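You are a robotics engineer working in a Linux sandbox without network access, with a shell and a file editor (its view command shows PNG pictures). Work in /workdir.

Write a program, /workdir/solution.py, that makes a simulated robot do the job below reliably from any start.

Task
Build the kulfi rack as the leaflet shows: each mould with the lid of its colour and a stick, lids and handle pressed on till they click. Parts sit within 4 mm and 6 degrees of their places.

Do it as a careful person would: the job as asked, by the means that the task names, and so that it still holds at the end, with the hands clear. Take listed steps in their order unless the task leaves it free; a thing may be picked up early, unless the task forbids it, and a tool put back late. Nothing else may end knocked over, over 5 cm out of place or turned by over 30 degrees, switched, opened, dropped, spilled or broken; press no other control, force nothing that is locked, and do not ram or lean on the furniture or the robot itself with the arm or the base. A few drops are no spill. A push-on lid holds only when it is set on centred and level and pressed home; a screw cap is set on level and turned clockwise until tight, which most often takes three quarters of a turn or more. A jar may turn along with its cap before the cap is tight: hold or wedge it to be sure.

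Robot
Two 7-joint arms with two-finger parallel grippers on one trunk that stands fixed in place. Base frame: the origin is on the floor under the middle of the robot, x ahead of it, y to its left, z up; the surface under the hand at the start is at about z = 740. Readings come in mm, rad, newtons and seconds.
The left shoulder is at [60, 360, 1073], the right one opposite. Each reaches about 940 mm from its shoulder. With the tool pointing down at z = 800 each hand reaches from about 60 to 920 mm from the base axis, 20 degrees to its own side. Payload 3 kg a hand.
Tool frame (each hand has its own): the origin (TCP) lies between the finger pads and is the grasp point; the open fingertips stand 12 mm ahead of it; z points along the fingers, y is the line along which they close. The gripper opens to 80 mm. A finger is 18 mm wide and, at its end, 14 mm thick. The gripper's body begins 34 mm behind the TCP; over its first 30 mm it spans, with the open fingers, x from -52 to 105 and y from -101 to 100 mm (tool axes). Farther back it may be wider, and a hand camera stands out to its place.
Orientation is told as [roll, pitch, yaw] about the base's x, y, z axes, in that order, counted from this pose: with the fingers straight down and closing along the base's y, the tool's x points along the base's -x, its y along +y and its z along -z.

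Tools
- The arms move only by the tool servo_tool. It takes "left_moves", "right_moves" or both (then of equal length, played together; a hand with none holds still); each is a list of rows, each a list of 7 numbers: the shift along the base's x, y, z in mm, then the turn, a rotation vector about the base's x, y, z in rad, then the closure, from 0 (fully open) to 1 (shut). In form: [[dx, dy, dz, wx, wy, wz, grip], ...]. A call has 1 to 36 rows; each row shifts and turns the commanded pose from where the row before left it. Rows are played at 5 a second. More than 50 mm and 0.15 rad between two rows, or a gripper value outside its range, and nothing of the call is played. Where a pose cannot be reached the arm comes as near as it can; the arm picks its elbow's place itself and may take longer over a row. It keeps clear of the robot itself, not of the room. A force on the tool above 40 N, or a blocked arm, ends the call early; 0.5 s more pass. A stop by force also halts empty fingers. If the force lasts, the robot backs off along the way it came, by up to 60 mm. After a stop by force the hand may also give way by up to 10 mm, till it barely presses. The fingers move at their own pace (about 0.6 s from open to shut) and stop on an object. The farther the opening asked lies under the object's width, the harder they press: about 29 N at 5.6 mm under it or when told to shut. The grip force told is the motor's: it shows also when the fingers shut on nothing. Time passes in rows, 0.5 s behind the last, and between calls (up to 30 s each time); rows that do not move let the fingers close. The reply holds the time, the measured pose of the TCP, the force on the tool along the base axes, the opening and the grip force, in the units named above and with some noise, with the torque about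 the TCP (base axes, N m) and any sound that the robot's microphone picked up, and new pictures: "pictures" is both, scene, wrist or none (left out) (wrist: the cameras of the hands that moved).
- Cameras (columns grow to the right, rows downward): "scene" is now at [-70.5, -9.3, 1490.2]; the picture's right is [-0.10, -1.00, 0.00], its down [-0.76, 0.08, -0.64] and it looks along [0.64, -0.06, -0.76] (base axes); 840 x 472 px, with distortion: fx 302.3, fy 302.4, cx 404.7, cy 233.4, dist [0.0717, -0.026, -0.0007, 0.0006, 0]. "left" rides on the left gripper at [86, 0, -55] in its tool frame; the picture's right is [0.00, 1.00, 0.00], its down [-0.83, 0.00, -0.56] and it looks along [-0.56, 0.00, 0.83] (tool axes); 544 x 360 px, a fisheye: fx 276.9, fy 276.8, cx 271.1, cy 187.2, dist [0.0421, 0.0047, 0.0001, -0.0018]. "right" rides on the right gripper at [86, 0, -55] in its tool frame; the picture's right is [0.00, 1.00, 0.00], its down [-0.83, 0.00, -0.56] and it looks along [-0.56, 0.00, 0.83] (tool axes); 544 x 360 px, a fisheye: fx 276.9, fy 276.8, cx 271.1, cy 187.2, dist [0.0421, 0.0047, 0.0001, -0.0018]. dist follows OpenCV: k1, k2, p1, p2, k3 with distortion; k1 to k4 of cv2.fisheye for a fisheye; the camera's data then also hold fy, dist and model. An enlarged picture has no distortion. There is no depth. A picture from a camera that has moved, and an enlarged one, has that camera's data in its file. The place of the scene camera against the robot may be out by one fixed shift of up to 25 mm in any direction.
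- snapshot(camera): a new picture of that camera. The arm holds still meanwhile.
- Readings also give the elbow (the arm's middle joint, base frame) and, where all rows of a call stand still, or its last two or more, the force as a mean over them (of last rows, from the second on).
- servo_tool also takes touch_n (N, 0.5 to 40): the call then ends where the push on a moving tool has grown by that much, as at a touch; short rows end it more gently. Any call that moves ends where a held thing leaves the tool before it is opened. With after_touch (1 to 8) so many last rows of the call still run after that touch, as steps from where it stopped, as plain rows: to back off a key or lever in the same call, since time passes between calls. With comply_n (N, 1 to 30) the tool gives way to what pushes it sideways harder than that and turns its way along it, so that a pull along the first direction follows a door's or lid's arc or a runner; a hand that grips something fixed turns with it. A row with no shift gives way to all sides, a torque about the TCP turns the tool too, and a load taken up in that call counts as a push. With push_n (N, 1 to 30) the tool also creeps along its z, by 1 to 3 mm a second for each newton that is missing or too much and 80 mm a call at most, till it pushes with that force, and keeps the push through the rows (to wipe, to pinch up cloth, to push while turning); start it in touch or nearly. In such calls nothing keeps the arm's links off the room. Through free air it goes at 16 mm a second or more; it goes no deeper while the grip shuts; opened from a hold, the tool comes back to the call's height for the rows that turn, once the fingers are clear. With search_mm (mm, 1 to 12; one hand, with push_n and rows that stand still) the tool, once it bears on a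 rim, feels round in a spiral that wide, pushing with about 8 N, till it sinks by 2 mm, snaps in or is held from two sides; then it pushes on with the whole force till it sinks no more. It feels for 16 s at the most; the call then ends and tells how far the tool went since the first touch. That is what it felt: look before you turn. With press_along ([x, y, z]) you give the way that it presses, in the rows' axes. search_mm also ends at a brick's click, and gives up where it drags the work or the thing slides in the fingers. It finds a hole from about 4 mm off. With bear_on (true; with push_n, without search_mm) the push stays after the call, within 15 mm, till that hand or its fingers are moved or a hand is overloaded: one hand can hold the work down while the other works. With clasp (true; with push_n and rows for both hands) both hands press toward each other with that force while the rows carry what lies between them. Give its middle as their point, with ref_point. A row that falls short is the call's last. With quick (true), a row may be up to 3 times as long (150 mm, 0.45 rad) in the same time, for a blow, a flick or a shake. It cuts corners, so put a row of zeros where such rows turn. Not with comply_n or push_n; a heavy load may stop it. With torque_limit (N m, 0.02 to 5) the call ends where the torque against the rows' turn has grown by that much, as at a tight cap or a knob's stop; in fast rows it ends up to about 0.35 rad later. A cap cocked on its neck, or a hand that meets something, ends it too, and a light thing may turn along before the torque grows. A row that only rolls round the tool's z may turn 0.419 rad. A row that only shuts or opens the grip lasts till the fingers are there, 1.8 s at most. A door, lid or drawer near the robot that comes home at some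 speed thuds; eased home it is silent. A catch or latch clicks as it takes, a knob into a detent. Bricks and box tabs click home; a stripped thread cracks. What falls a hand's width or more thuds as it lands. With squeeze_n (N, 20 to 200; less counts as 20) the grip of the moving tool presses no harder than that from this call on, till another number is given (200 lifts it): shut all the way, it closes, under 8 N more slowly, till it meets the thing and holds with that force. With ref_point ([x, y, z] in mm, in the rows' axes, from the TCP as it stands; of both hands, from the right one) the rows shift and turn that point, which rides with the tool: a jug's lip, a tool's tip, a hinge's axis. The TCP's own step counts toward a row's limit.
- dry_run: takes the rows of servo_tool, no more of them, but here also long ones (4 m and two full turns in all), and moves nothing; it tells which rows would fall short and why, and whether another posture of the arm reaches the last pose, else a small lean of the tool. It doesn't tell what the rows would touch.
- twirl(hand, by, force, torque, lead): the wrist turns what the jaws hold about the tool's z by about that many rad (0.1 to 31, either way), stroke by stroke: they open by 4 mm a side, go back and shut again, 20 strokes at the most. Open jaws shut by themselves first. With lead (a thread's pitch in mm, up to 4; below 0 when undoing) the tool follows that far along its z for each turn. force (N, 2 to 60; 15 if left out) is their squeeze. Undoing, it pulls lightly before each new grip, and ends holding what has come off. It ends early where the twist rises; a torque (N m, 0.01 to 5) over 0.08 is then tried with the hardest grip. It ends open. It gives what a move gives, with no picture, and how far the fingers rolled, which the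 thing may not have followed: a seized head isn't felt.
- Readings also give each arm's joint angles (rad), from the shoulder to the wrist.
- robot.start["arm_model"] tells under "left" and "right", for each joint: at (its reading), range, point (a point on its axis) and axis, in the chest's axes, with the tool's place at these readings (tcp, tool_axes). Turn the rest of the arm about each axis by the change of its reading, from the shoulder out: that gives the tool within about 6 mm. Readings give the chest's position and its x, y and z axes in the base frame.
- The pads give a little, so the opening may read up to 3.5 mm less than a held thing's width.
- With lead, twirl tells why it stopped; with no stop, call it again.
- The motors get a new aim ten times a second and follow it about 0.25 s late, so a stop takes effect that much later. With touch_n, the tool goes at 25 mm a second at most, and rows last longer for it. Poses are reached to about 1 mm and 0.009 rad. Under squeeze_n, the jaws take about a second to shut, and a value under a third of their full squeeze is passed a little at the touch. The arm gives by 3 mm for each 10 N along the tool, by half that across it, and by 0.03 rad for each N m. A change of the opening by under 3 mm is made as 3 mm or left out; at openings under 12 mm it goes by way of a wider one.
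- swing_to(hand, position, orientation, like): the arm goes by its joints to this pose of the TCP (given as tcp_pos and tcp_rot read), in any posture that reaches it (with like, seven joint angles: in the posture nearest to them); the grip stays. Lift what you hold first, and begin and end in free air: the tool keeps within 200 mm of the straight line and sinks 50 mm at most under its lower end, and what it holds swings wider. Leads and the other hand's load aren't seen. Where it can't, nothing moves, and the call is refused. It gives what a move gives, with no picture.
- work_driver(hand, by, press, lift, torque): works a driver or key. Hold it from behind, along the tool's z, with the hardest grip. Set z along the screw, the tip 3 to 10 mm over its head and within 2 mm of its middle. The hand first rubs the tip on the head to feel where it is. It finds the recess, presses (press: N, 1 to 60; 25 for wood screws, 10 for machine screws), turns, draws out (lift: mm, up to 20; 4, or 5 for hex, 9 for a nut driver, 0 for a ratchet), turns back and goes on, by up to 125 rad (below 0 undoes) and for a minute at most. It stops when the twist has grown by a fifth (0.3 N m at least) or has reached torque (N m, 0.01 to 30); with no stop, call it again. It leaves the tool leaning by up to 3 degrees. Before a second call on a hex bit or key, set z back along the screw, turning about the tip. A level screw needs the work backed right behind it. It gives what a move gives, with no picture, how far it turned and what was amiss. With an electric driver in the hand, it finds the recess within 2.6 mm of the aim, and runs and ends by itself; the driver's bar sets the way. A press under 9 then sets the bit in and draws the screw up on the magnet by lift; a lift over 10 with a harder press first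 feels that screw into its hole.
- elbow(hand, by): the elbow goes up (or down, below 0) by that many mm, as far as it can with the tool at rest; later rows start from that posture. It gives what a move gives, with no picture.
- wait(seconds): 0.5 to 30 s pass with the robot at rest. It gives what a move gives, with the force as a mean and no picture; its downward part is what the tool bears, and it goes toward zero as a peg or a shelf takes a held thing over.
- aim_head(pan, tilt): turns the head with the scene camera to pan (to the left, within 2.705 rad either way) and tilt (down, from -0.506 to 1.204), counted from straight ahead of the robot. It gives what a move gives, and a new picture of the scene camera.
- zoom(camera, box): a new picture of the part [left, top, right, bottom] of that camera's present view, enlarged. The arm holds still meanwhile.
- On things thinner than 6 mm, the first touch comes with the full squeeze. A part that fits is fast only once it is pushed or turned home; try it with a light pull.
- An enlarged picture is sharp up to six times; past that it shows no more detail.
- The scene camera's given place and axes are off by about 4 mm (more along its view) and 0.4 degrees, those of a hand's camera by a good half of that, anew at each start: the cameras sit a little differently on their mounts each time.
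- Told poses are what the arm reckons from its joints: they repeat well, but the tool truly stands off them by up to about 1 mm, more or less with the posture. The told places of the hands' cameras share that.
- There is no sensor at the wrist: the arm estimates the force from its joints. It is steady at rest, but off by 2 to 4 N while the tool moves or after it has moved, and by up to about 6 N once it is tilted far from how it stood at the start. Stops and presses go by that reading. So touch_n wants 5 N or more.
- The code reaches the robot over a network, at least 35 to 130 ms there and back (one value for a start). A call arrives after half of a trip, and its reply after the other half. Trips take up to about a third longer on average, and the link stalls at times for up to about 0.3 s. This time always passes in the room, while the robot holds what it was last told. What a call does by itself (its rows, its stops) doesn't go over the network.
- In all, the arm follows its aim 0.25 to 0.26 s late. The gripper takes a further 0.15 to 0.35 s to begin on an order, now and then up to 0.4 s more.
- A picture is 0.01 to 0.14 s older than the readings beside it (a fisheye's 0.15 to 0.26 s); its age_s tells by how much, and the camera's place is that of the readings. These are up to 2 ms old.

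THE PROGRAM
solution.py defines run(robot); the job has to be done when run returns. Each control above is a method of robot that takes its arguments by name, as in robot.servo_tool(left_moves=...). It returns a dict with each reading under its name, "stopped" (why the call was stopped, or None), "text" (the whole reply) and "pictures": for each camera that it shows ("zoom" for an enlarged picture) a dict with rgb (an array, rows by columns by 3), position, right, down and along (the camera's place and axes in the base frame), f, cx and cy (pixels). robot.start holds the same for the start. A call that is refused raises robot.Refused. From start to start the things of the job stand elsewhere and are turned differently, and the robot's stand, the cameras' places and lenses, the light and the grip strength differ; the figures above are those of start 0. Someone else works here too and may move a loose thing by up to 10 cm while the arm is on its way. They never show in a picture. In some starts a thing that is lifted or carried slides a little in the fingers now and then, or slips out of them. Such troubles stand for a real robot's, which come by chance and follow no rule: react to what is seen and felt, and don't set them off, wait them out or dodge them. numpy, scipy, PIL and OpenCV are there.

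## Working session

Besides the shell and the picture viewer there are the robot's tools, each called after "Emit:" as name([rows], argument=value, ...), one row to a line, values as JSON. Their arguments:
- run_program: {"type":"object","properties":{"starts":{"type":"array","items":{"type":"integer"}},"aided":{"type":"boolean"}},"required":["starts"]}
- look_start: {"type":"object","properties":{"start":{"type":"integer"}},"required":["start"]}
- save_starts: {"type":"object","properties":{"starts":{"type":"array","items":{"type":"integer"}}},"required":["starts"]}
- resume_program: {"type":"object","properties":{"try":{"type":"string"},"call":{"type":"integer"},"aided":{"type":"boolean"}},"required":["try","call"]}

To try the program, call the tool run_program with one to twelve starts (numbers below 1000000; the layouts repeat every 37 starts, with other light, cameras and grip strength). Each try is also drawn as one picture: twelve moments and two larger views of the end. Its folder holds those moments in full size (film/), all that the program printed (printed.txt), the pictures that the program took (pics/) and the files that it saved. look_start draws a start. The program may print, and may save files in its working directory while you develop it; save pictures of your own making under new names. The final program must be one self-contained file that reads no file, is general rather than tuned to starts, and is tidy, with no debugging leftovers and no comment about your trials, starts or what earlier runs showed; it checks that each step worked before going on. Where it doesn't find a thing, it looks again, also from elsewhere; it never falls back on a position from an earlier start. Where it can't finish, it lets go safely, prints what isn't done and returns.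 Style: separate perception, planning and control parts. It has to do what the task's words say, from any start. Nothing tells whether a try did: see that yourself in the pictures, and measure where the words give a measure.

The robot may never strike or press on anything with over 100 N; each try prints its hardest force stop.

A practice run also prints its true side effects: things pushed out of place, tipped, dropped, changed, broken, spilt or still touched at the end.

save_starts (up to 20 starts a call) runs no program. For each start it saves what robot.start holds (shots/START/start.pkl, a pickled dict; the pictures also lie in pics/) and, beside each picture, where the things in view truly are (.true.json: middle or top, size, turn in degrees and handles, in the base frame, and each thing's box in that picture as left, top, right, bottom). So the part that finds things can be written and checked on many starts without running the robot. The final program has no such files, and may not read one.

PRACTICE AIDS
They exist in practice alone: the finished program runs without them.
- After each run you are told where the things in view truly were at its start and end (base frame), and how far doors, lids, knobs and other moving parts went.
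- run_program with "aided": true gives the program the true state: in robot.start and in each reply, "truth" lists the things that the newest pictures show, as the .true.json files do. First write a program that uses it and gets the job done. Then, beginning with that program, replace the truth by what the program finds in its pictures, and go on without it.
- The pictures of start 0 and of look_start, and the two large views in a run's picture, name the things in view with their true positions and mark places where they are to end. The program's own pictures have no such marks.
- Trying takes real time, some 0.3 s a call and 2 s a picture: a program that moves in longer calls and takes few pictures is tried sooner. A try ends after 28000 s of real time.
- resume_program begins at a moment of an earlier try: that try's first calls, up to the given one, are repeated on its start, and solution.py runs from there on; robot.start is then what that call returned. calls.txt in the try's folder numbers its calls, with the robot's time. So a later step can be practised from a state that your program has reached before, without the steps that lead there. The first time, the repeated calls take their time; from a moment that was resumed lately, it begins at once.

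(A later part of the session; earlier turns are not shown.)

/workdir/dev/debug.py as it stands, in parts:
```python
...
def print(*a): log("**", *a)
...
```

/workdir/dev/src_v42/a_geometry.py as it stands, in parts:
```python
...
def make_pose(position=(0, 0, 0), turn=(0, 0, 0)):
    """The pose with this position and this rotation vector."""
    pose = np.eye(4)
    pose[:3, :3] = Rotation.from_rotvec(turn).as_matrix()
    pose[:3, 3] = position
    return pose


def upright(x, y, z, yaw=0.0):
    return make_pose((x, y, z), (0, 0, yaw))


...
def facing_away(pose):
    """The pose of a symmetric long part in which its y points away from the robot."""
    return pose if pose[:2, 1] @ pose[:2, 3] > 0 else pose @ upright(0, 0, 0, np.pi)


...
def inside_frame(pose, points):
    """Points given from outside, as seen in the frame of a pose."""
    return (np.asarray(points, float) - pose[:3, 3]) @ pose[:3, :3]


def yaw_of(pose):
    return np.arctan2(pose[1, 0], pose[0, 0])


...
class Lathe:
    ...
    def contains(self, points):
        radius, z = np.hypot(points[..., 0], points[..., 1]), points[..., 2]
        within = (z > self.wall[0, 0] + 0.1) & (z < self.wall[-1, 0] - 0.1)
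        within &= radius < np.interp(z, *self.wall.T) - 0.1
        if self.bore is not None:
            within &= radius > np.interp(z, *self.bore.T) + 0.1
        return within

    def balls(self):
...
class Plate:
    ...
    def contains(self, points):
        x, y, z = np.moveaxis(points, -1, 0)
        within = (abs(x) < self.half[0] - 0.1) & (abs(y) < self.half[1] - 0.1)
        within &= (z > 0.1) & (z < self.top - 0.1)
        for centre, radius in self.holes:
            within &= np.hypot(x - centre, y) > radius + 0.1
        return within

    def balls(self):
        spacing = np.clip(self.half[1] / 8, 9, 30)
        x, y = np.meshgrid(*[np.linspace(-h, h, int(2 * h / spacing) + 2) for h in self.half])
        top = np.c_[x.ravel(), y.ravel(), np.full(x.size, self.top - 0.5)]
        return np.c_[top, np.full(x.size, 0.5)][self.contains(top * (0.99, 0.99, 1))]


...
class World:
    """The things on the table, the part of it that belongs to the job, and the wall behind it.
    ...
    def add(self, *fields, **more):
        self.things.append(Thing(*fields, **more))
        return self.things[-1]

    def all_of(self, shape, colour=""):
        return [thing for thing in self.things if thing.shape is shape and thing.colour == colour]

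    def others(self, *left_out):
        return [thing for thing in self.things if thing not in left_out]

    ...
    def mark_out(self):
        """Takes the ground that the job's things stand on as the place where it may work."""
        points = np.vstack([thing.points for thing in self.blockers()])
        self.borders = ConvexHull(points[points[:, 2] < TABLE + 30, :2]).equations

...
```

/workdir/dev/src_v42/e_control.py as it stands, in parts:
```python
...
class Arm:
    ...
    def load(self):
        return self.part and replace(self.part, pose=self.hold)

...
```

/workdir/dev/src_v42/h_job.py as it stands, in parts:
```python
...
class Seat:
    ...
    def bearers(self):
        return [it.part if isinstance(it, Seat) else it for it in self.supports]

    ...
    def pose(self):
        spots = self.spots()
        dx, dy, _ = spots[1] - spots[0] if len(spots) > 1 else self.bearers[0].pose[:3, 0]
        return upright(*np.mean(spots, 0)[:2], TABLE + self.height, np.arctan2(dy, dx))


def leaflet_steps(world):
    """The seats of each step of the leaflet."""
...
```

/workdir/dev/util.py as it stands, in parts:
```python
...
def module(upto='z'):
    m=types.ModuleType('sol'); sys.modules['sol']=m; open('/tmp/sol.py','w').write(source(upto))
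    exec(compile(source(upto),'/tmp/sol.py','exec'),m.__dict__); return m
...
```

```bash
cd /workdir; cat src/a_geometry.py
```

```text
"""Builds the kulfi rack: posts, deck, moulds, lids, sticks and handle, in the leaflet's order.

The file has these parts: geometry (shapes of the parts and of the hand), perception (finding and
measuring parts in pictures), planning (choosing arm, grip and way), control (moving the arms),
keeping track of the things (where to look, and when), handling parts, and the job itself.
Lengths are in mm and angles in rad; poses are 4 x 4 matrices.
"""
import contextlib
import copy
import functools
import heapq
import itertools
from collections import Counter
from dataclasses import dataclass, replace

import cv2
import numpy as np
from scipy import ndimage
from scipy.optimize import least_squares
from scipy.spatial import ConvexHull, cKDTree
from scipy.spatial.transform import Rotation

# ======================================================================================
# Geometry
# ======================================================================================

TABLE = 740.0
UP = np.array([0.0, 0.0, 1.0])
DEG = np.pi / 180


def make_pose(position=(0, 0, 0), turn=(0, 0, 0)):
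    """The pose with this position and this rotation vector."""
    pose = np.eye(4)
    pose[:3, :3] = Rotation.from_rotvec(turn).as_matrix()
    pose[:3, 3] = position
    return pose


def upright(x, y, z, yaw=0.0):
    return make_pose((x, y, z), (0, 0, yaw))


def shifted(pose, shift):
    return make_pose(shift) @ pose


def raised(pose, height):
    return shifted(pose, height * UP)


def facing_away(pose):
    """The pose of a symmetric long part in which its y points away from the robot."""
    return pose if pose[:2, 1] @ pose[:2, 3] > 0 else pose @ upright(0, 0, 0, np.pi)


def carry(pose, points):
    """Points given in the frame of a pose, as seen from outside."""
    return np.asarray(points, float) @ pose[:3, :3].T + pose[:3, 3]


def inside_frame(pose, points):
    """Points given from outside, as seen in the frame of a pose."""
    return (np.asarray(points, float) - pose[:3, 3]) @ pose[:3, :3]


def yaw_of(pose):
    return np.arctan2(pose[1, 0], pose[0, 0])


def lean_of(pose):
    return np.arccos(np.clip(pose[2, 2], -1, 1))


def wrap(angle):
    return (angle + np.pi) % (2 * np.pi) - np.pi


def unit(vectors):
    return vectors / (np.linalg.norm(vectors, axis=-1, keepdims=True) + 1e-9)


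def dot(first, second):
    return (first * second).sum(-1)


def spread(xs, ys, zs):
    return np.array(list(itertools.product(xs, ys, zs)), float)


def circle(radius, z, spacing, centre=(0, 0)):
    """Points and tangents round a level circle."""
    a = np.linspace(0, 2 * np.pi, max(14, int(2 * np.pi * radius / spacing)), endpoint=False)
    points = np.c_[centre[0] + radius * np.cos(a), centre[1] + radius * np.sin(a), a * 0 + z]
    return points, np.c_[-np.sin(a), np.cos(a), a * 0]


def segment(start, end, spacing):
    """Points and tangents along a straight line, without its ends."""
    start, along = np.asarray(start, float), np.subtract(end, start)
    count = max(2, int(np.linalg.norm(along) / spacing))
    steps = (np.arange(count)[:, None] + 0.5) / count
    return start + steps * along, np.tile(unit(along), (count, 1))


class Lathe:
    """A solid of revolution. Wall and bore are lists of (z, radius); rims show as edges."""

    def __init__(self, wall, rims=(), bore=None, at=(0, 0, 0), turn=(0, 0, 0), outline=True):
        self.wall, self.rims, self.outline = np.array(wall, float), rims, outline
        self.bore = None if bore is None else np.array(bore, float)
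        self.pose = make_pose(at, turn)

    def curves(self, eye, spacing):
        found = [circle(r, z, spacing) for z, r in self.rims]
        bearing, distance = np.arctan2(eye[1], eye[0]), np.hypot(eye[0], eye[1]) + 1e-6
        for (z0, r0), (z1, r1) in zip(self.wall, self.wall[1:]):
            if not self.outline or z1 - z0 < 4:
                continue
            cosine = (r0 + (r1 - r0) * (eye[2] - z0) / (z1 - z0)) / distance
            if abs(cosine) < 0.95:
                for a in bearing + np.array([-1, 1]) * np.arccos(cosine):
                    c, s = np.cos(a), np.sin(a)
                    found.append(segment((r0 * c, r0 * s, z0), (r1 * c, r1 * s, z1), spacing))
        return found

    def contains(self, points):
        radius, z = np.hypot(points[..., 0], points[..., 1]), points[..., 2]
        within = (z > self.wall[0, 0] + 0.1) & (z < self.wall[-1, 0] - 0.1)
        within &= radius < np.interp(z, *self.wall.T) - 0.1
        if self.bore is not None:
            within &= radius > np.interp(z, *self.bore.T) + 0.1
        return within

    def balls(self):
        low, high = self.wall[0, 0], self.wall[-1, 0]
        levels = np.linspace(low + 1, high - 1, int((high - low) / 9) + 2)
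        found = []
        for z, r in zip(levels, np.interp(levels, *self.wall.T)):
            if r < 5:
                found.append([[0, 0, z, r]])
            else:
                ring = circle(r - 1, z, 9)[0][::1 if r > 10 else 2]
                found.append(np.c_[ring, np.ones(len(ring))])
        return np.vstack(found)


class Plate:
    """A flat box from z = 0 up. Holes are (x, radius) along its middle line."""

    def __init__(self, size, corner=0, holes=(), at=(0, 0, 0), turn=(0, 0, 0), underside=True):
        self.half, self.top = np.array(size[:2]) / 2, size[2]
        self.levels = (0, self.top) if underside else (self.top,)
        self.corner, self.holes, self.pose = corner, holes, make_pose(at, turn)

    def curves(self, eye, spacing):
        (a, b), c = self.half, self.corner
        found = []
        for z in self.levels:
            found += [circle(r, z, spacing, (x, 0)) for x, r in self.holes]
            for s in (-1, 1):
                found.append(segment((c - a, s * b, z), (a - c, s * b, z), 2 * spacing))
                found.append(segment((s * a, c - b, z), (s * a, b - c, z), spacing))
        return found

    def contains(self, points):
        x, y, z = np.moveaxis(points, -1, 0)
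        within = (abs(x) < self.half[0] - 0.1) & (abs(y) < self.half[1] - 0.1)
        within &= (z > 0.1) & (z < self.top - 0.1)
        for centre, radius in self.holes:
            within &= np.hypot(x - centre, y) > radius + 0.1
        return within

    def balls(self):
        spacing = np.clip(self.half[1] / 8, 9, 30)
        x, y = np.meshgrid(*[np.linspace(-h, h, int(2 * h / spacing) + 2) for h in self.half])
        top = np.c_[x.ravel(), y.ravel(), np.full(x.size, self.top - 0.5)]
        return np.c_[top, np.full(x.size, 0.5)][self.contains(top * (0.99, 0.99, 1))]


class Shape:
    """A part made of solids. Its edges are sampled at the given spacing.

    The marks are points in it that show a paint (none: the part's own colour) from any side.
    """

    def __init__(self, solids, spacing, marks=(), paint=""):
        self.solids, self.spacing, self.marks, self.paint = solids, spacing, marks, paint
        clouds = [(solid.pose, solid.balls()) for solid in solids]
        self.balls = np.vstack([np.c_[carry(pose, b[:, :3]), b[:, 3]] for pose, b in clouds])
        self.middle = (self.balls[:, :3].min(0) + self.balls[:, :3].max(0)) / 2
        self.radius = np.linalg.norm(self.balls[:, :3] - self.middle, axis=1).max() + 5
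        self.round = len(solids) == 1 and isinstance(solids[0], Lathe)

    def edges(self, eye):
        """Points and tangents of the edges as seen from the eye, hidden ones included."""
        points, tangents = [], []
        for solid in self.solids:
            for along, tangent in solid.curves(inside_frame(solid.pose, eye), self.spacing):
                points.append(carry(solid.pose, along))
                tangents.append(tangent @ solid.pose[:3, :3].T)
        return np.vstack(points), np.vstack(tangents)

    def contains(self, points):
        return np.any([s.contains(inside_frame(s.pose, points)) for s in self.solids], axis=0)


PIN_PLACES = (-122.0, 122.0)
MOULD_PLACES = {"orange": -81.0, "green": -27.0, "pink": 27.0, "purple": 81.0}
POST_STANDS = spread((-36, 36), [0], [8])
STICK_STANDS = spread((-54, -18, 18, 54), [40], [8])
DECK_STAND, HANDLE_STAND = (0, 0, 20), (0, 45.5, 9)
BAR_HEIGHT = 103.5
LEAFLET_FACE = make_pose((0, 0, 4.5), (-30 * DEG, 0, 0))    # its lower edge and its lean

BASE = Shape(
    [Plate((275.7, 83.8, 9), corner=14, at=(0, 0, 0.8))]
    + [Lathe([(10, 11), (26.2, 11)], [(26.2, 11), (26.2, 7.8), (24.5, 6.4)], at=(x, 0, 0),
             bore=[(24.5, 6.4), (26.2, 7.8)]) for x in PIN_PLACES], 2.5,
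    spread((-100, 0, 100), (-30, 30), [6]), "pale")
POST = Shape([Lathe([(0, 4.8), (1.5, 6), (17, 6), (17.01, 8.9), (48.2, 8.9), (48.21, 4), (64, 4),
                     (68, 1.5)], [(1.2, 5.7), (17, 8.9), (48.2, 8.9)])], 1.5,
             spread((-4, 4), (-4, 4), (26, 35, 44)), "black")
DECK = Shape([Plate((272.3, 54, 4.7), at=(0, 0, 0.3), holes=[(x, 4.8) for x in PIN_PLACES]
                    + [(x, 19.5) for x in MOULD_PLACES.values()])], 3,
             spread((-108, -54, 0, 54, 108), (-19, 19), [3]), "pale")
MOULD = Shape([Lathe(
    [(0, 14.2), (58.2, 18.9), (58.3, 19.55), (75.1, 21), (75.2, 20.3), (85.2, 21.05)],
    [(0.7, 14.25), (58.3, 19.55), (75.1, 21), (85.2, 21.05), (85.2, 20.15), (77.7, 20.1)],
    bore=[(77.2, -1), (77.3, 20.15), (85.2, 20.15)])], 2.5, circle(15, 68, 9)[0])
LID = Shape([Lathe([(0, 24), (11, 24), (11.01, 7.5), (19, 7.5)],
                   [(0, 24), (11, 24), (19, 7.5), (17, 3)], bore=[(17, 3), (19, 5)])], 2,
            circle(17, 5, 9)[0])
STICK_WALL = [(0, 1.6), (1.5, 2.5), (123.5, 2.5), (125, 1.6)]
STICK = Shape([Lathe(STICK_WALL, STICK_WALL)], 6, spread([0], [0], range(8, 120, 10)), "straw")
HANDLE = Shape(
    [Lathe([(0, 8.9), (22, 8.9), (22.01, 3), (92, 3)], [(0, 8.9), (22, 8.9)], at=(x, 0, 0))
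     for x in PIN_PLACES]
    + [Lathe([(0, 7.8), (42, 7.8), (45, 5.8), (45.01, 3), (115, 3)], [(45, 5.8), (45, 3.05)],
             at=(0, 0, BAR_HEIGHT), turn=(0, side * np.pi / 2, 0)) for side in (-1, 1)], 2.5,
    np.vstack([spread((-36, -12, 12, 36), [0], [BAR_HEIGHT]), spread(PIN_PLACES, [0], (7, 15))]),
    "red")
HOLDER = Shape(
    [Plate((150, 76, 8), corner=8, at=(0, 19, 0))]
    + [Lathe([(0, 8), (35, 8)], [(35, 8)], at=stand) for stand in STICK_STANDS]
    + [Lathe([(0, 10), (10, 10)], [(10, 10)], at=stand) for stand in POST_STANDS], 3)
TRAY = Shape(
    [Plate((278, 90, 8), corner=6, at=(0, 18, 0))]
    + [Plate((8, 58, 12), at=(x, 1, 8)) for x in (-54, 54)]
    + [Lathe([(8, 4), (21, 4)], [(21, 4)], at=(x, HANDLE_STAND[1], 0)) for x in PIN_PLACES], 3)
LEAFLET = Shape([Plate((420, 300, 8), at=carry(LEAFLET_FACE, (0, 8, 150)), turn=(60 * DEG, 0, 0),
                       underside=False)], 8)
LEAFLET_PROP = Shape([Plate((420, 265, 2), at=(0, 170, 131), turn=(-1.43, 0, 0))], 50)


@dataclass(eq=False)
class Thing:
    """Something on the table, with the pose where it was last seen.

    The carrier is the thing that it sits in. If it is missing, lost_at tells where to look first.
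    """
    name: str
    shape: Shape
    pose: np.ndarray
    colour: str = ""
    carrier: "Thing" = None
    lost_at: np.ndarray = None

    @property
    def middle(self):
        return carry(self.pose, self.shape.middle)

    @property
    def points(self):
        return carry(self.pose, self.shape.balls[:, :3])

    @property
    def lost(self):
        return self.lost_at is not None or (self.carrier is not None and self.carrier.lost)

    @property
    def is_loose(self):
        """Whether it stands by itself and belongs to what may be moved."""
        return self.carrier is None and self.shape not in (TRAY, LEAFLET, LEAFLET_PROP)

    def miss(self):
        """Takes note that it is not where it was; what it sits in may have been moved."""
        for thing in filter(None, (self, self.carrier)):
            thing.lost_at = thing.middle

    def is_at(self, pose):
        """Whether this pose is its own, as nearly as a picture tells."""
        off = carry(pose, self.shape.middle) - self.middle
        axes = abs(dot(pose[:3, :3].T, self.pose[:3, :3].T))[[2] if self.shape.round else [0, 2]]
        return np.hypot(*off[:2]) < 7.5 and abs(off[2]) < 4.5 and axes.min() > np.cos(6 * DEG)

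    def balls(self):
        return np.c_[self.points, self.shape.balls[:, 3]]

    def contains(self, points):
        near = np.linalg.norm(points - self.middle, axis=-1) < self.shape.radius
        near[near] = self.shape.contains(inside_frame(self.pose, points[near]))
        return near


class World:
    """The things on the table, the part of it that belongs to the job, and the wall behind it.

    The wall's pose has its z pointing into the room.
    """

    def __init__(self):
        self.things = []
        self.borders = None
        self.wall = make_pose((0, 0, -1000))

    def add(self, *fields, **more):
        self.things.append(Thing(*fields, **more))
        return self.things[-1]

    def all_of(self, shape, colour=""):
        return [thing for thing in self.things if thing.shape is shape and thing.colour == colour]

    def others(self, *left_out):
        return [thing for thing in self.things if thing not in left_out]

    def riders(self, carrier):
        return [thing for thing in self.things if thing.carrier is carrier]

    def blockers(self, *left_out):
        """The things that may hide something from a camera."""
        return [thing for thing in self.others(*left_out)
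                if not thing.lost and thing.shape is not LEAFLET_PROP]

    def loose_near(self, places, *left_out):
        return [thing for thing in self.others(*left_out) if thing.is_loose
                and np.linalg.norm((thing.middle - places)[:, :2], axis=1).min() < 110]

    def assembly(self, carrier):
        """A thing and all that sits in it, as one thing."""
        if not self.riders(carrier):
            return carrier
        solids = list(carrier.shape.solids)
        for rider in self.riders(carrier):
            for solid in map(copy.copy, rider.shape.solids if rider.lost_at is None else ()):
                solid.pose = np.linalg.inv(carrier.pose) @ rider.pose @ solid.pose
                solids.append(solid)
        shape = carrier.shape
        return replace(carrier, shape=Shape(solids, shape.spacing, shape.marks, shape.paint))

    def move(self, thing, pose):
        """Takes note of where a thing was seen; what sits in it goes along."""
        for rider in self.riders(thing):
            rider.pose = pose @ np.linalg.inv(thing.pose) @ rider.pose
        thing.pose, thing.lost_at = pose, None

    def shift(self, by):
        for thing in self.things:
            thing.pose = shifted(thing.pose, by)
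        self.borders[:, 2] -= self.borders[:, :2] @ by[:2]
        self.wall = shifted(self.wall, by)

    def mark_out(self):
        """Takes the ground that the job's things stand on as the place where it may work."""
        points = np.vstack([thing.points for thing in self.blockers()])
        self.borders = ConvexHull(points[points[:, 2] < TABLE + 30, :2]).equations

    def overhang(self, points):
        """How far each point lies outside that place."""
        return (points[..., :2] @ self.borders[:, :2].T + self.borders[:, 2]).max(-1)

    def grid(self, centre, spacing):
        """Points all over that place and round it, the nearest to the centre first."""
        steps = spacing * np.arange(-5, 6)
        points = spread(steps, steps, [0]) + centre
        points = points[self.overhang(points) < 0.7 * spacing]
        return points[np.argsort(np.linalg.norm(points - centre, axis=1))]


# The hand as boxes in the tool frame, each given by two corners.
HAND_BODY = np.array([
    [(-22, -102, -104), (22, 102, -35)], [(-32, -50, -104), (32, 50, -60)],
    [(-53, -18, -86), (-20, 18, -44)], [(20, -18, -90), (111, 18, -46)],
    [(-30, -88, -145), (30, 88, -104)], [(-48, -48, -290), (48, 48, -104)]], float)


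def finger_boxes(gap):
    inner = gap / 2
    one = np.array([[(-9, inner, -8), (9, inner + 15, 12)],
                    [(-10, inner + 1, -36), (10, inner + 26, -8)]])
    other = one.copy()
    other[:, :, 1] = -one[:, ::-1, 1]
    return np.vstack([one, other])


def box_distance(boxes, points):
    """Distance of each point from the nearest box; below zero inside."""
    over = abs(points[..., None, :] - boxes.mean(1)) - (boxes[:, 1] - boxes[:, 0]) / 2
    return (np.linalg.norm(np.maximum(over, 0), axis=-1) + np.minimum(over.max(-1), 0)).min(-1)


@dataclass
class Fingers:
    """The fingers of a hand, as something that hides parts from a camera."""
    pose: np.ndarray
    gap: float

    def contains(self, points):
        near = np.linalg.norm(points - self.pose[:3, 3], axis=-1) < 80
        local = inside_frame(self.pose, points[near])
        near[near] = box_distance(finger_boxes(self.gap), local) < 0
        return near
```

```bash
cd /workdir/dev; cat util.py x_survey.py x_leaf.py; ls ../shots | tr '\n' ' '; grep -ln "leaf37" *.py; cat ../src/f_watch.py
```

```text
import sys, json, glob, types, numpy as np, cv2
sys.path.insert(0,'/workdir')
def source(upto='z'):
    return ''.join(open(f).read() for f in sorted(glob.glob('/workdir/src/*.py')) if f.split('/')[-1][0]<=upto)
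def module(upto='z'):
    m=types.ModuleType('sol'); sys.modules['sol']=m; open('/tmp/sol.py','w').write(source(upto))
    exec(compile(source(upto),'/tmp/sol.py','exec'),m.__dict__); return m
def load(p):
    p=p[:-4] if p.endswith('.png') else p
    d=json.load(open(p+'.json')); d={k:(np.array(v) if isinstance(v,list) else v) for k,v in d.items()}
    d['rgb']=cv2.imread(p+'.png')[:,:,::-1].copy(); return d
def draw(S,view,items,k=1,text='',crop=False):
    """items: (thing, others)"""
    im=cv2.resize(view.rgb[:,:,::-1].astype(np.uint8),None,fx=k,fy=k,interpolation=cv2.INTER_CUBIC); allp=[]
    for t,o in items:
        P,n=S.visible_edges(view,t,o)
        uv=(view.project(S.carry(t.pose,P))+0.5)*k-0.5; allp.append(uv)
        for u in uv: cv2.circle(im,(int(round(u[0]*16)),int(round(u[1]*16))),14,(255,255,0),-1,cv2.LINE_AA,4)
    if crop and len(np.vstack(allp)):
        a=np.vstack(allp); c=(a.min(0)+a.max(0))/2; h=(a.max(0)-a.min(0)).max()/2+15
        im=cv2.getRectSubPix(im,(int(2*h),int(2*h)),tuple(map(float,c)))
    if crop: im=cv2.resize(im,(crop,crop),interpolation=cv2.INTER_AREA)
    cv2.putText(im,text,(3,14),0,0.5,(0,0,0),3); cv2.putText(im,text,(3,14),0,0.5,(0,255,255),1)
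    return im
def sheet(ims,cols,out='/tmp/m.png',w=None):
    if w: ims=[cv2.resize(i,(w,int(w*i.shape[0]/i.shape[1])),interpolation=cv2.INTER_AREA) for i in ims]
    h=max(i.shape[0] for i in ims); w=max(i.shape[1] for i in ims); rows=-(-len(ims)//cols)
    M=np.zeros((rows*h,cols*w,3),np.uint8)
    for n,i in enumerate(ims): M[n//cols*h:n//cols*h+i.shape[0],n%cols*w:n%cols*w+i.shape[1]]=i
    cv2.imwrite(out,M)
np.set_printoptions(precision=2,suppress=True,linewidth=170)


# ---- practice only: survey and dump the world
def build(self):
    STATE.update(world=self.world, builder=self)
    self.observer.survey()
    w = self.world
    json.dump(dict(things=[(t.name, t.colour, t.pose.tolist(), w.things.index(t.carrier) if t.carrier else None) for t in w.things],
                   wall=w.wall.tolist(), borders=w.borders.tolist(), head=self.observer.head.shift.tolist(),
                   corr={s: a.correction.tolist() for s, a in self.crew.arms.items()}), open("world.json", "w"))
Builder.build = build


# ---- practice only: survey as far as the leaflet
def review(self, things): pass
Observer.review = review
def build(self):
    STATE.update(world=self.world, builder=self)
    self.observer.survey()
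    log("** " + [l for l in open("log.txt") if "measure_leaflet" in l][-1].strip())
Builder.build = build
Builder.finish = lambda self: None
0 1 10 11 12 13 14 15 16 17 18 19 2 20 21 22 23 24 25 26 27 28 29 3 30 31 32 33 34 35 36 4 5 6 7 8 9 t14.py
t26.py
t6.py
t7.py
t8.py
t9.py
# ======================================================================================
# Keeping track of the things
# ======================================================================================

SURE = 0.52         # the least quality of a fit that ends a first search
FOUND = 0.35        # the least quality that counts as seeing a thing where it should be
LIKELY = 0.2        # the least quality that is worth a closer look
SWEEPS = 4          # how often, in all, the whole table may be gone over with a hand's camera


class Observer:
    """Keeps the world up to date by taking the cameras to the things."""

    def __init__(self, robot, crew):
        self.robot, self.crew, self.world = robot, crew, crew.world
        self.head = Head(robot)
        self.searches, self.sweeps = Counter(), 0

    def blockers(self, thing):
        """What may hide some of this thing."""
        arm = self.crew.arm
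        standing = self.world.blockers(thing, arm.part, *self.world.riders(thing))
        return standing + [arm.carried] * (arm.part not in (None, thing))

    # ------------------------------------------------------------ the first overview

    def survey(self):
        self.crew.clear_view()
        if not any(self.sketch(self.head.turn(by)) for by in (0, 0.35, -0.35)):
            raise Setback("the deck, the base or the leaflet is not to be seen")
        self.world.mark_out()
        deck, = self.world.all_of(DECK)
        for side in nearest_first(deck.middle)[::-1]:
            self.calibrate(side, deck)
        self.measure_leaflet()
        self.review([thing for thing in self.world.things if thing.is_loose and thing is not deck])

    def sketch(self, whole):
        """Fills the world from the scene camera; tells whether it shows the main things."""
        world, deck = self.world, Thing("deck", DECK, ON_TABLE)
        world.things.clear()
        fits = find(whole, deck, STANCES[DECK][0], (550, 50), 600, height=25)
        if not fits:
            return False
        deck.pose = facing_away(fits[0].pose)
        views = self.table_views(deck.pose)
        fit = measure(views[1:2], deck, ray_freedom(deck, views[1]))
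        error = TABLE + DECK_STAND[2] - fit.pose[2, 3]
        self.head.shift += error * UP
        whole, *views = [self.head.view(view.picture) for view in (whole, *views)]
        tray = upright(*fit.pose[:2, 3], TABLE, yaw_of(fit.pose))
        world.add("tray", TRAY, tray)
        world.add("deck", DECK, tray @ make_pose(DECK_STAND))
        world.add("handle", HANDLE, tray @ make_pose(HANDLE_STAND))

        base = world.add("base", BASE, tray @ make_pose((0, 160, 0)))
        self.discover(base, views[1:2], 200)
        base.pose = facing_away(base.pose)
        leaflet = world.add("leaflet", LEAFLET, base.pose @ make_pose((-50, 130, 0)))
        self.discover(leaflet, [whole], 220)
        world.add("prop", LEAFLET_PROP, leaflet.pose)
        world.wall = find_wall(views[2], leaflet.pose)

        holder = world.add("holder", HOLDER, base.pose)
        for name, shape, stands in (("post", POST, POST_STANDS), ("stick", STICK, STICK_STANDS)):
            for stand in stands:
                world.add(name, shape, holder.pose @ make_pose(stand), carrier=holder)
        self.discover(holder, views, 560)
        for (name, shape), colour in itertools.product((("mould", MOULD), ("lid", LID)),
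                                                       MOULD_PLACES):
            self.discover(world.add(f"{colour} {name}", shape, base.pose, colour), views, 600)
        return fit.quality > FOUND and not base.lost and not leaflet.lost

    def table_views(self, tray):
        """Enlarged pictures of the table left of, behind and right of the tray."""
        return [self.head.look(carry(tray, spread(along, (-130, 480), (-10, 120))))
                for along in ((-520, -40), (-260, 260), (40, 520))]

    def discover(self, thing, views, radius):
        """Looks for a thing, standing as it does at the start, within a radius of its pose."""
        whole, others = self.world.assembly(thing), self.blockers(thing)
        fits = best_of(fit for view in views for fit in find(
            view, whole, STANCES[thing.shape][0], thing.pose[:3, 3], radius, others))
        if fits and fits[0].quality > LIKELY:
            self.world.move(thing, fits[0].pose)
        else:
            thing.lost_at = thing.middle

    def calibrate(self, side, deck):
        """Looks at the deck from several sides, to learn how a hand's camera sits.

        This also tells how far off the scene camera has seen everything.
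        """
        arm, eyes, sightings = self.crew.take(side), [], []
        while len(sightings) < 4 and self.look_out(deck.middle, eyes, side):
            view = arm.look(deck.points, 20)
            eyes.append(view.eye)
            guess = replace(deck, pose=sightings[-1][1]) if sightings else deck
            reach = 8 if sightings else 28
            freedom = Freedom(guess.pose, (reach, reach, 6 * bool(sightings), 0, 0, 0.02),
                              (40, 40, 8, 0.01, 0.02, 0.1))
            fit = measure([view], guess, freedom, self.blockers(deck))
            if fit.quality > 0.5:
                sightings.append((view, fit.pose))
        if len(sightings) > 1:
            arm.correction, pose = calibrate(sightings, deck.pose[2, 3])
            shift = pose[:3, 3] - deck.pose[:3, 3]
            self.head.shift += shift
            self.world.shift(shift)
            deck.pose = pose

    def measure_leaflet(self):
        """Measures the leaflet from over the base, since the hands will work close to it."""
        (base,), (leaflet,), (prop,) = map(self.world.all_of, (BASE, LEAFLET, LEAFLET_PROP))
        views = []
        while len(views) < 3 and self.look_out(base.middle, [view.eye for view in views]):
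            views.append(self.crew.arm.look())
        if views:
            fit = measure(views, leaflet, resting_freedom(leaflet, 30), self.blockers(leaflet), 8)
            if fit.quality > SURE:
                leaflet.pose = prop.pose = fit.pose

    # ------------------------------------------------------------ looking closely

    def look_out(self, point, eyes=(), side=None):
        """Takes a hand to where its camera sees a point, from another side than these eyes."""
        arm = self.crew.arm
        if side or arm.part:
            sides = {side or arm.side: 0}
        else:
            sides = {other: 5 * (other != arm.side) for other in SIDES}
        blockers = [thing for thing in self.world.blockers(arm.part)
                    if np.linalg.norm(thing.middle - point) > 15]
        lookouts = plan_lookouts(point, sides, self.crew.obstacles(), blockers, eyes, FULL_OPENING,
                                 arm.load)
        for lookout in itertools.islice(lookouts, 12):
            arm = self.crew.take(lookout.side)
            if self.crew.can_travel(lookout.tool):
                arm.withdraw()
                arm.opening = arm.opening if arm.part else FULL_OPENING
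                self.crew.travel(lookout.tool)
                return True
        return False

    def in_sight(self, thing):
        view = self.crew.arm.outlook()
        return (np.linalg.norm(thing.middle - view.eye) < 380
                and view.shows(view.project(thing.points), 12).all()
                and hidden_share(view, thing, self.blockers(thing)) < 0.15)

    def sight(self, thing, reach, view=None, focus=None):
        """Measures a thing that should be within reach of its pose, or notes that it is missing."""
        whole = self.world.assembly(thing)
        view = view or self.crew.arm.look(whole.points, reach + 2)
        fit = measure([view], whole, standing_freedom(whole, reach, focus), self.blockers(thing))
        if fit.quality < FOUND:
            thing.miss()
            raise Setback(f"the {thing.name} is not where it was")
        self.world.move(thing, fit.pose)

    def review(self, things):
        """Measures these things one by one, always the nearest next."""
        things = [thing for thing in things if not thing.lost]
        while things:
            tool = self.crew.arm.pose[:3, 3]
            things.sort(key=lambda it: (not self.in_sight(it), np.linalg.norm(it.middle - tool)))
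            thing = things.pop(0)
            if self.in_sight(thing) or self.look_out(thing.middle):
                with contextlib.suppress(Setback):
                    self.sight(thing, 13)

    def measure_ahead(self, bearer, spot):
        """Measures a bearer that will hardly show past the part that it is to bear."""
        if self.look_out(spot, side=self.crew.arm.side):
            self.sight(bearer, 6)

    def measure_hold(self, views):
        """Measures how the held part sits between the fingers."""
        arm, others = self.crew.arm, self.blockers(self.crew.arm.part)
        fit, wider = [measure(views, replace(arm.part, pose=arm.pose @ hold),
                              held_freedom(arm.pose, slide), others, tries=5)
                      for hold, slide in ((arm.hold, 1), (arm.first_hold, 3))]
        if wider.support > 1.45 * fit.support:
            fit = wider
        if fit.quality < FOUND:
            raise Setback(f"the {arm.part.name} does not show between the fingers")
        arm.hold = np.linalg.inv(arm.pose) @ fit.pose

    def look_at_hold(self):
        """Measures the hold by as much of the held part as the camera shows."""
        arm = self.crew.arm
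        points, view = arm.carried.points, arm.outlook()
        near = np.linalg.norm(points - arm.pose[:3, 3], axis=1) < 50
        self.measure_hold([arm.look(points[near | view.shows(view.project(points), 20)])])

    def line_up(self, bearers, spots):
        """Measures the held part and the things that are to bear it in the same pictures."""
        arm, views = self.crew.arm, []
        for bearer, spot in zip(bearers, spots):
            held, below = arm.carried.points, bearer.points
            views.append(arm.look(np.vstack([
                held[np.linalg.norm((held - spot)[:, :2], axis=1) < 60],
                below[np.linalg.norm(below - spot, axis=1) < 45]])))
        self.measure_hold(views)
        for bearer, spot, view in zip(bearers, spots, views):
            if view.shows(view.project(spot)):
                self.sight(bearer, 8, view, spot)

    def check_rack(self):
        """Makes sure that the rack has not been moved, by the part of it that shows best."""
        view, parts = self.crew.arm.outlook(), self.world.riders(*self.world.all_of(BASE))
        hidden = [hidden_share(view, part, self.blockers(part)) for part in parts]
        if min(hidden) < 0.3:
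            self.sight(parts[np.argmin(hidden)], 8)

    def sees_in_place(self, thing):
        """Whether the hand's camera shows a thing at its pose."""
        view = self.crew.arm.look(thing.points)
        fit = measure([view], thing, seated_freedom(thing), self.blockers(thing))
        return fit.quality > FOUND and thing.is_at(fit.pose)

    # ------------------------------------------------------------ searching

    def find_missing(self):
        """Searches for the missing things, and then checks what they may have knocked against."""
        while missing := [thing for thing in self.world.things
                          if thing.lost_at is not None and self.searches[thing] < 2]:
            thing = min(missing, key=lambda it: it.carrier is not None)
            self.searches[thing] += 1
            places, last_try = [thing.middle, thing.lost_at], self.searches[thing] == 2
            if self.locate(thing, FOUND if last_try or thing.shape is HOLDER else SURE):
                del self.searches[thing]
                if np.linalg.norm(thing.middle - places[0]) > 10:
                    self.review(self.world.loose_near([*places, thing.middle], thing,
                                                      self.crew.arm.part))
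            elif last_try:
                for rider in self.world.riders(thing):
                    rider.carrier = None

    def locate(self, thing, enough):
        """Searches for a thing till two views from different sides agree on it well enough."""
        call(self.robot, "wait", seconds=2)
        whole = self.world.assembly(thing)
        for view, centre, radius in self.search_views(thing.lost_at):
            others = self.blockers(thing)
            for fit in guess(view, whole, STANCES[thing.shape], centre, radius, others)[:2]:
                if fit.quality > LIKELY:
                    fit = self.inspect(thing, fit)
                if fit.quality > enough and not is_taken(replace(thing, pose=fit.pose), others):
                    if not thing.is_at(fit.pose):
                        thing.carrier = None
                    self.world.move(thing, fit.pose)
                    return True
        return False

    def search_views(self, place):
        """Yields views with the circle to search in each: at the place first, then everywhere."""
        eyes, place = [], np.r_[place[:2], TABLE + 20]
        while len(eyes) < 3 and self.look_out(place, eyes):
            view = self.crew.arm.look()
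            eyes.append(view.eye)
            yield view, place, 150 + 40 * len(eyes)
        if not self.crew.arm.part:
            self.crew.park()
            for view in self.table_views(self.world.all_of(TRAY)[0].pose):
                yield view, place, 700
        if self.sweeps < SWEEPS:
            self.sweeps += 1
            for centre in filter(self.look_out, self.world.grid(place, 170)):
                yield self.crew.arm.look(), centre, 190

    def inspect(self, thing, fit):
        """Checks a guess by close views from two sides; a thin stick, from three."""
        whole = replace(self.world.assembly(thing), pose=fit.pose)
        views, others = [], self.blockers(thing)
        while (len(views) < 2 + (thing.shape is STICK)
               and self.look_out(whole.middle, [view.eye for view in views])):
            views.append(self.crew.arm.look(whole.points, 25))
            if len(views) == 1:
                fit = measure(views, whole, standing_freedom(whole, 16), others)
                whole = replace(whole, pose=fit.pose)
                if vetted(fit, views, whole, others).quality < LIKELY:
                    return Fit(fit.pose)
        return confirm(views, whole, others) if views else Fit(fit.pose)
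```

```bash
cd /workdir/dev; ls ../shots/2 ../shots/2/pics; python3 - <<'E'
import json,pickle,numpy as np
d=json.load(open('/workdir/shots/2/pics/000_scene.true.json'))
print(type(d)); T=d['things'] if isinstance(d,dict) else d
for t in T[:5]: print(t)
L=json.load(open('leaf37.json'))
for s in (103,115,119,122,128,132,133,135):
    F=pickle.load(open(f'/workdir/runs/041_start{s}/fits.pkl','rb'))
    f=[f for f in F if f['name']=='leaflet'][-1]
    print(s,s%37,(np.linalg.inv(f['pose'])@np.array(L[str(s%37)]))[:3,3].round(1), len(f['others']))
E
```

```text
../shots/2:
pics
start.pkl

../shots/2/pics:
000_left.json
000_left.png
000_left.true.json
000_right.json
000_right.png
000_right.true.json
000_scene.json
000_scene.png
000_scene.true.json
<class 'dict'>
{'name': 'kulfi rack base', 'centre': [702.0, 68.0, 753.0], 'size': [276.0, 84.0, 26.0], 'yaw': -136.0, 'tilt': 0, 'foot_top_z': [740.0, 766.0], 'box': [333, 159, 420, 225]}
{'name': 'rack post', 'centre': [638.0, -142.0, 782.0], 'size': [18.0, 18.0, 68.0], 'yaw': -148.0, 'tilt': 0, 'foot_top_z': [748.0, 816.0], 'box': [452, 186, 461, 205]}
{'name': 'rack post', 'centre': [577.0, -181.0, 782.0], 'size': [18.0, 18.0, 68.0], 'yaw': -148.0, 'tilt': 0, 'foot_top_z': [748.0, 816.0], 'box': [470, 203, 480, 223]}
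{'name': 'holed deck', 'centre': [586.0, 162.0, 762.0], 'size': [272.0, 54.0, 5.0], 'yaw': -135.0, 'tilt': 0, 'foot_top_z': [760.0, 765.0], 'box': [291, 185, 379, 256]}
{'name': 'orange kulfi mould', 'centre': [816.0, 249.0, 782.0], 'size': [41.0, 41.0, 85.0], 'yaw': -162.0, 'tilt': 0, 'foot_top_z': [740.0, 825.0], 'box': [298, 134, 317, 167]}
103 29 [-5.   0.3 -2.3] 19
115 4 [ 0.  -1.7  1.1] 19
119 8 [0.4 0.  1.5] 19
122 11 [-0.1  1.5  4. ] 19
128 17 [ 5.5 -2.2 10.2] 19
132 21 [-1.9  6.1 -2.4] 19
133 22 [ 1.5 -4.1  7.6] 19
135 24 [-2.7 -3.1  5. ] 19
```

```bash
cd /workdir/dev; cat > worlds.py <<'E'
from util import *
import pickle
from collections import Counter
LEAF=json.load(open('/workdir/dev/leaf37.json'))
def make(S,n,done=0):
    """world of layout n with so many seats filled"""
    T={}
    for cam in ('scene','left','right'):
        d=json.load(open(f'/workdir/shots/{n}/pics/000_{cam}.true.json')); d=d['things'] if isinstance(d,dict) else d
        for t in d: T[(t['name'],tuple(t['centre']))]=t
    T=list(T.values()); get=lambda k:[t for t in T if k in t['name']]
    P=lambda t:S.facing_away(S.upright(*t['centre'][:2],740,t['yaw']*S.DEG))
    w=S.World(); tray=P(get('deck')[0])
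    w.add('tray',S.TRAY,tray); w.add('deck',S.DECK,tray@S.make_pose(S.DECK_STAND)); w.add('handle',S.HANDLE,tray@S.make_pose(S.HANDLE_STAND))
    w.add('base',S.BASE,P(get('rack base')[0]))
    L=np.array(LEAF[str(n)]); L=S.upright(*L[:2,3],740,S.yaw_of(L))
    w.add('leaflet',S.LEAFLET,L); w.add('prop',S.LEAFLET_PROP,L)
    w.wall=L@S.make_pose((0,202,0),(np.pi/2,0,0))
    ps=get('post'); c=np.mean([p['centre'] for p in ps],0); H=S.upright(*c[:2],740,ps[0]['yaw']*S.DEG)
    if S.inside_frame(H,get('stick')[0]['centre'])[1]<0: H=H@S.upright(0,0,0,np.pi)
    h=w.add('holder',S.HOLDER,H)
    for name,shape,stands in (('post',S.POST,S.POST_STANDS),('stick',S.STICK,S.STICK_STANDS)):
        for s in stands: w.add(name,shape,H@S.make_pose(s),carrier=h)
    for name,shape,key in (('mould',S.MOULD,'kulfi mould'),('lid',S.LID,'mould lid')):
        for col in S.MOULD_PLACES: w.add(f'{col} {name}',shape,P(get(f'{col} {key}')[0]),col)
    w.mark_out(); steps=S.leaflet_steps(w); used=[]
    for seat in sum(steps,[])[:done]:
        t=next(t for t in seat.choices if t not in used); used.append(t)
        t.pose=seat.pose(); seat.part=t; t.carrier=seat.bearers[0].carrier or seat.bearers[0]
    return w,steps
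def clear(S,w,t,m=0.5):
    b=t.balls()
    if S.inside_frame(w.wall,b[:,:3])[:,2].min()<0: return False
    for o in w.others(t):
        for d in ((0,0,0),(m,0,0),(-m,0,0),(0,m,0),(0,-m,0),(0,0,-1.5)):
            if o.contains(b[:,:3]+d).any(): return False
    return True
if __name__=='__main__':
    S=module()
    for n in range(37):
        w,_=make(S,n); B=w.all_of(S.BASE)[0].pose; L=w.all_of(S.LEAFLET)[0].pose
        R=np.linalg.inv(B)@L; print(n,R[:2,3].round(),round(np.degrees(S.yaw_of(R))),'corridor',round(R[1,3]-R[0,3]*np.tan(S.yaw_of(R))-42), 'base',B[:2,3])
E
python3 worlds.py; sed -n 1,80p ../src/c_find.py
```

```text
0 [-59. 119.] -2 corridor 75 base [643. -99.]
1 [-65. 144.] 0 corridor 102 base [661.  16.]
2 [-96. 109.] -2 corridor 63 base [702.  68.]
3 [-59. 135.] -7 corridor 85 base [640. -87.]
4 [-164.  110.] -6 corridor 50 base [ 692. -147.]
5 [  6. 103.] 11 corridor 60 base [590.  39.]
6 [-36. 135.] -4 corridor 90 base [612. -49.]
7 [-103.  132.] 4 corridor 98 base [654. -75.]
8 [-35. 132.] -2 corridor 88 base [650. -83.]
9 [-43. 152.] 0 corridor 110 base [667.  35.]
10 [-95.  88.] -8 corridor 32 base [ 635. -169.]
11 [-68. 108.] -9 corridor 55 base [737.  23.]
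12 [-58.  88.] 0 corridor 46 base [690. -72.]
13 [-81.  84.] 4 corridor 48 base [529. -21.]
14 [-27.  90.] 11 corridor 54 base [685. -23.]
15 [-98. 116.] 1 corridor 76 base [643. -28.]
16 [-81. 126.] 1 corridor 86 base [575.  28.]
17 [-66. 127.] -6 corridor 78 base [649.   6.]
18 [-59. 161.] 1 corridor 120 base [665.  32.]
19 [-38. 103.] 7 corridor 66 base [691. -10.]
20 [-67.  98.] 5 corridor 62 base [489.  96.]
21 [-136.  118.] 8 corridor 96 base [ 602. -123.]
22 [ 17. 108.] -19 corridor 72 base [ 646. -117.]
23 [-65. 144.] 2 corridor 104 base [505.  86.]
24 [-76. 114.] 3 corridor 76 base [645. -88.]
25 [-41. 100.] -3 corridor 56 base [ 637. -143.]
26 [-31. 135.] -5 corridor 90 base [560.  31.]
27 [-97.  74.] 13 corridor 55 base [736.  33.]
28 [ 31. 107.] -23 corridor 78 base [596.  76.]
29 [-32.  90.] -6 corridor 44 base [725.  -5.]
30 [-107.  135.] 0 corridor 93 base [699. -13.]
31 [-102.  105.] -7 corridor 51 base [671.  14.]
32 [-38.  93.] 2 corridor 52 base [749. -92.]
33 [-112.  116.] -4 corridor 66 base [665.  29.]
34 [-74. 136.] 8 corridor 104 base [606.  -9.]
35 [ 34. 110.] -16 corridor 78 base [530. 344.]
36 [-77. 148.] 4 corridor 110 base [662.  16.]
# ======================================================================================
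# Perception: finding a part anywhere in a picture
# ======================================================================================

@dataclass(eq=False)
class Stance:
    """A way for a part to rest, and the colours that it then shows.

    Each probe is (points of the part, colour, whether they should have it); no colour means the
    part's own. The part looks the same again after the given turn about the vertical. With no
    turn it is round, and its points are given with x toward the camera.
    """
    rest: np.ndarray
    probes: list
    turn: float = 0.0
    odds: float = 1.0       # below 1 for a stance that parts seldom have

    def at(self, height):
        """The same stance on something of this height."""
        return replace(self, rest=raised(self.rest, height))


def resting(shape, turn=(0, 0, 0)):
    """The pose of a shape that is turned so and rests on the table over the origin."""
    thing = Thing("", shape, make_pose(turn=turn))
    balls = thing.balls()
    lowest = (balls[:, 2] - balls[:, 3]).min() if any(turn) else 0
    return shifted(thing.pose, (*-thing.middle[:2], TABLE - lowest))


def on_leaflet(xs, heights):
    return carry(LEAFLET_FACE, spread(xs, [0], heights))


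def handle_tipped(angle):
    return Stance(resting(HANDLE, (angle * DEG, 0, 0)), [
        (spread((-36, -12, 12, 36), [0], [BAR_HEIGHT]), "red", True),
        (np.vstack([spread(PIN_PLACES, [0], (7, 15)), [(0, 0, BAR_HEIGHT)]]), "red", True),
        (spread((-60, 60), [0], [BAR_HEIGHT]), "red", False)], 2 * np.pi if angle else np.pi)


def stick_tipped(angle, turn=2 * np.pi, odds=0.8):
    return Stance(resting(STICK, (0, angle * DEG, 0)), [
        (spread([0], [0], (8, 62, 117)), "straw", True),
        (spread([0], [0], np.linspace(5, 120, 12)), "straw", True),
        (spread([0], [0], (-16, -9, 134, 141)), "straw", False)], turn, odds)


ON_TABLE = upright(0, 0, TABLE)
ON_SIDE = (0, np.pi / 2, 0)

DECK_FLAT = Stance(ON_TABLE, [
    (spread((-108, 0, 108), (-17, 17), [5]), "pale", True),
    (spread(MOULD_PLACES.values(), (-6, 6), [4]), "pale", False),
    (spread((-130, -54, 54, 130), (-19, 19), [5]), "pale", True),
    (np.vstack([spread((-100, 0, 100), (-38, 38), [3]), spread((-148, 148), (-15, 15), [3])]),
     "pale", False)], np.pi)
BASE_FLAT = Stance(ON_TABLE, [
    (spread((-100, 0, 100), (-30, 30), [10]), "pale", True),
    (spread((-128, -81, -27, 27, 81, 128), (-28, 0, 28), [10]), "pale", True),
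    (spread((-100, -35, 35, 100), (-53, 53), [8]), "pale", False),
    (spread((-150, 150), (-25, 25), [8]), "pale", False)], np.pi)
HOLDER_FULL = Stance(ON_TABLE, [
    *[(stand + spread([0], [0], (22, 29, 36)), "black", True) for stand in POST_STANDS],
    (spread((-58, -12, 0, 12, 58), (-12, 12), [37]), "black", False)], 2 * np.pi)
LEAFLET_STANDING = Stance(ON_TABLE, [
    (on_leaflet((-195, -10, 195), [6]), "pale", True),
    (spread((-190, -120, -40, 40, 120, 190), [-9], [0]), "pale", False),
    (on_leaflet((-200, 200), (25, 60, 100, 150, 220)), "pale", True),
    (np.vstack([on_leaflet((-224, 224), [4]), spread((-224, 224), [-3], [0])]), "pale", False)],
    2 * np.pi)
POST_STANDING = Stance(ON_TABLE, [
    (spread([6], (-4, 4), (22, 30, 38)), "black", True),
    (spread([0], (-17, 17), (22, 38)), "black", False)])
POST_LYING = Stance(resting(POST, ON_SIDE), [
    (spread([-3], (-3, 3), (21, 32, 43)), "black", True),
    (spread([0], (-17, 17), (21, 32, 43)), "black", False)], 2 * np.pi)
MOULD_STANDING = Stance(ON_TABLE, [
    (circle(11, 85, 9)[0], "", True),
    (np.array([(19, 0, 70), (16.5, 9.5, 70), (16.5, -9.5, 70)]), "", True),
```

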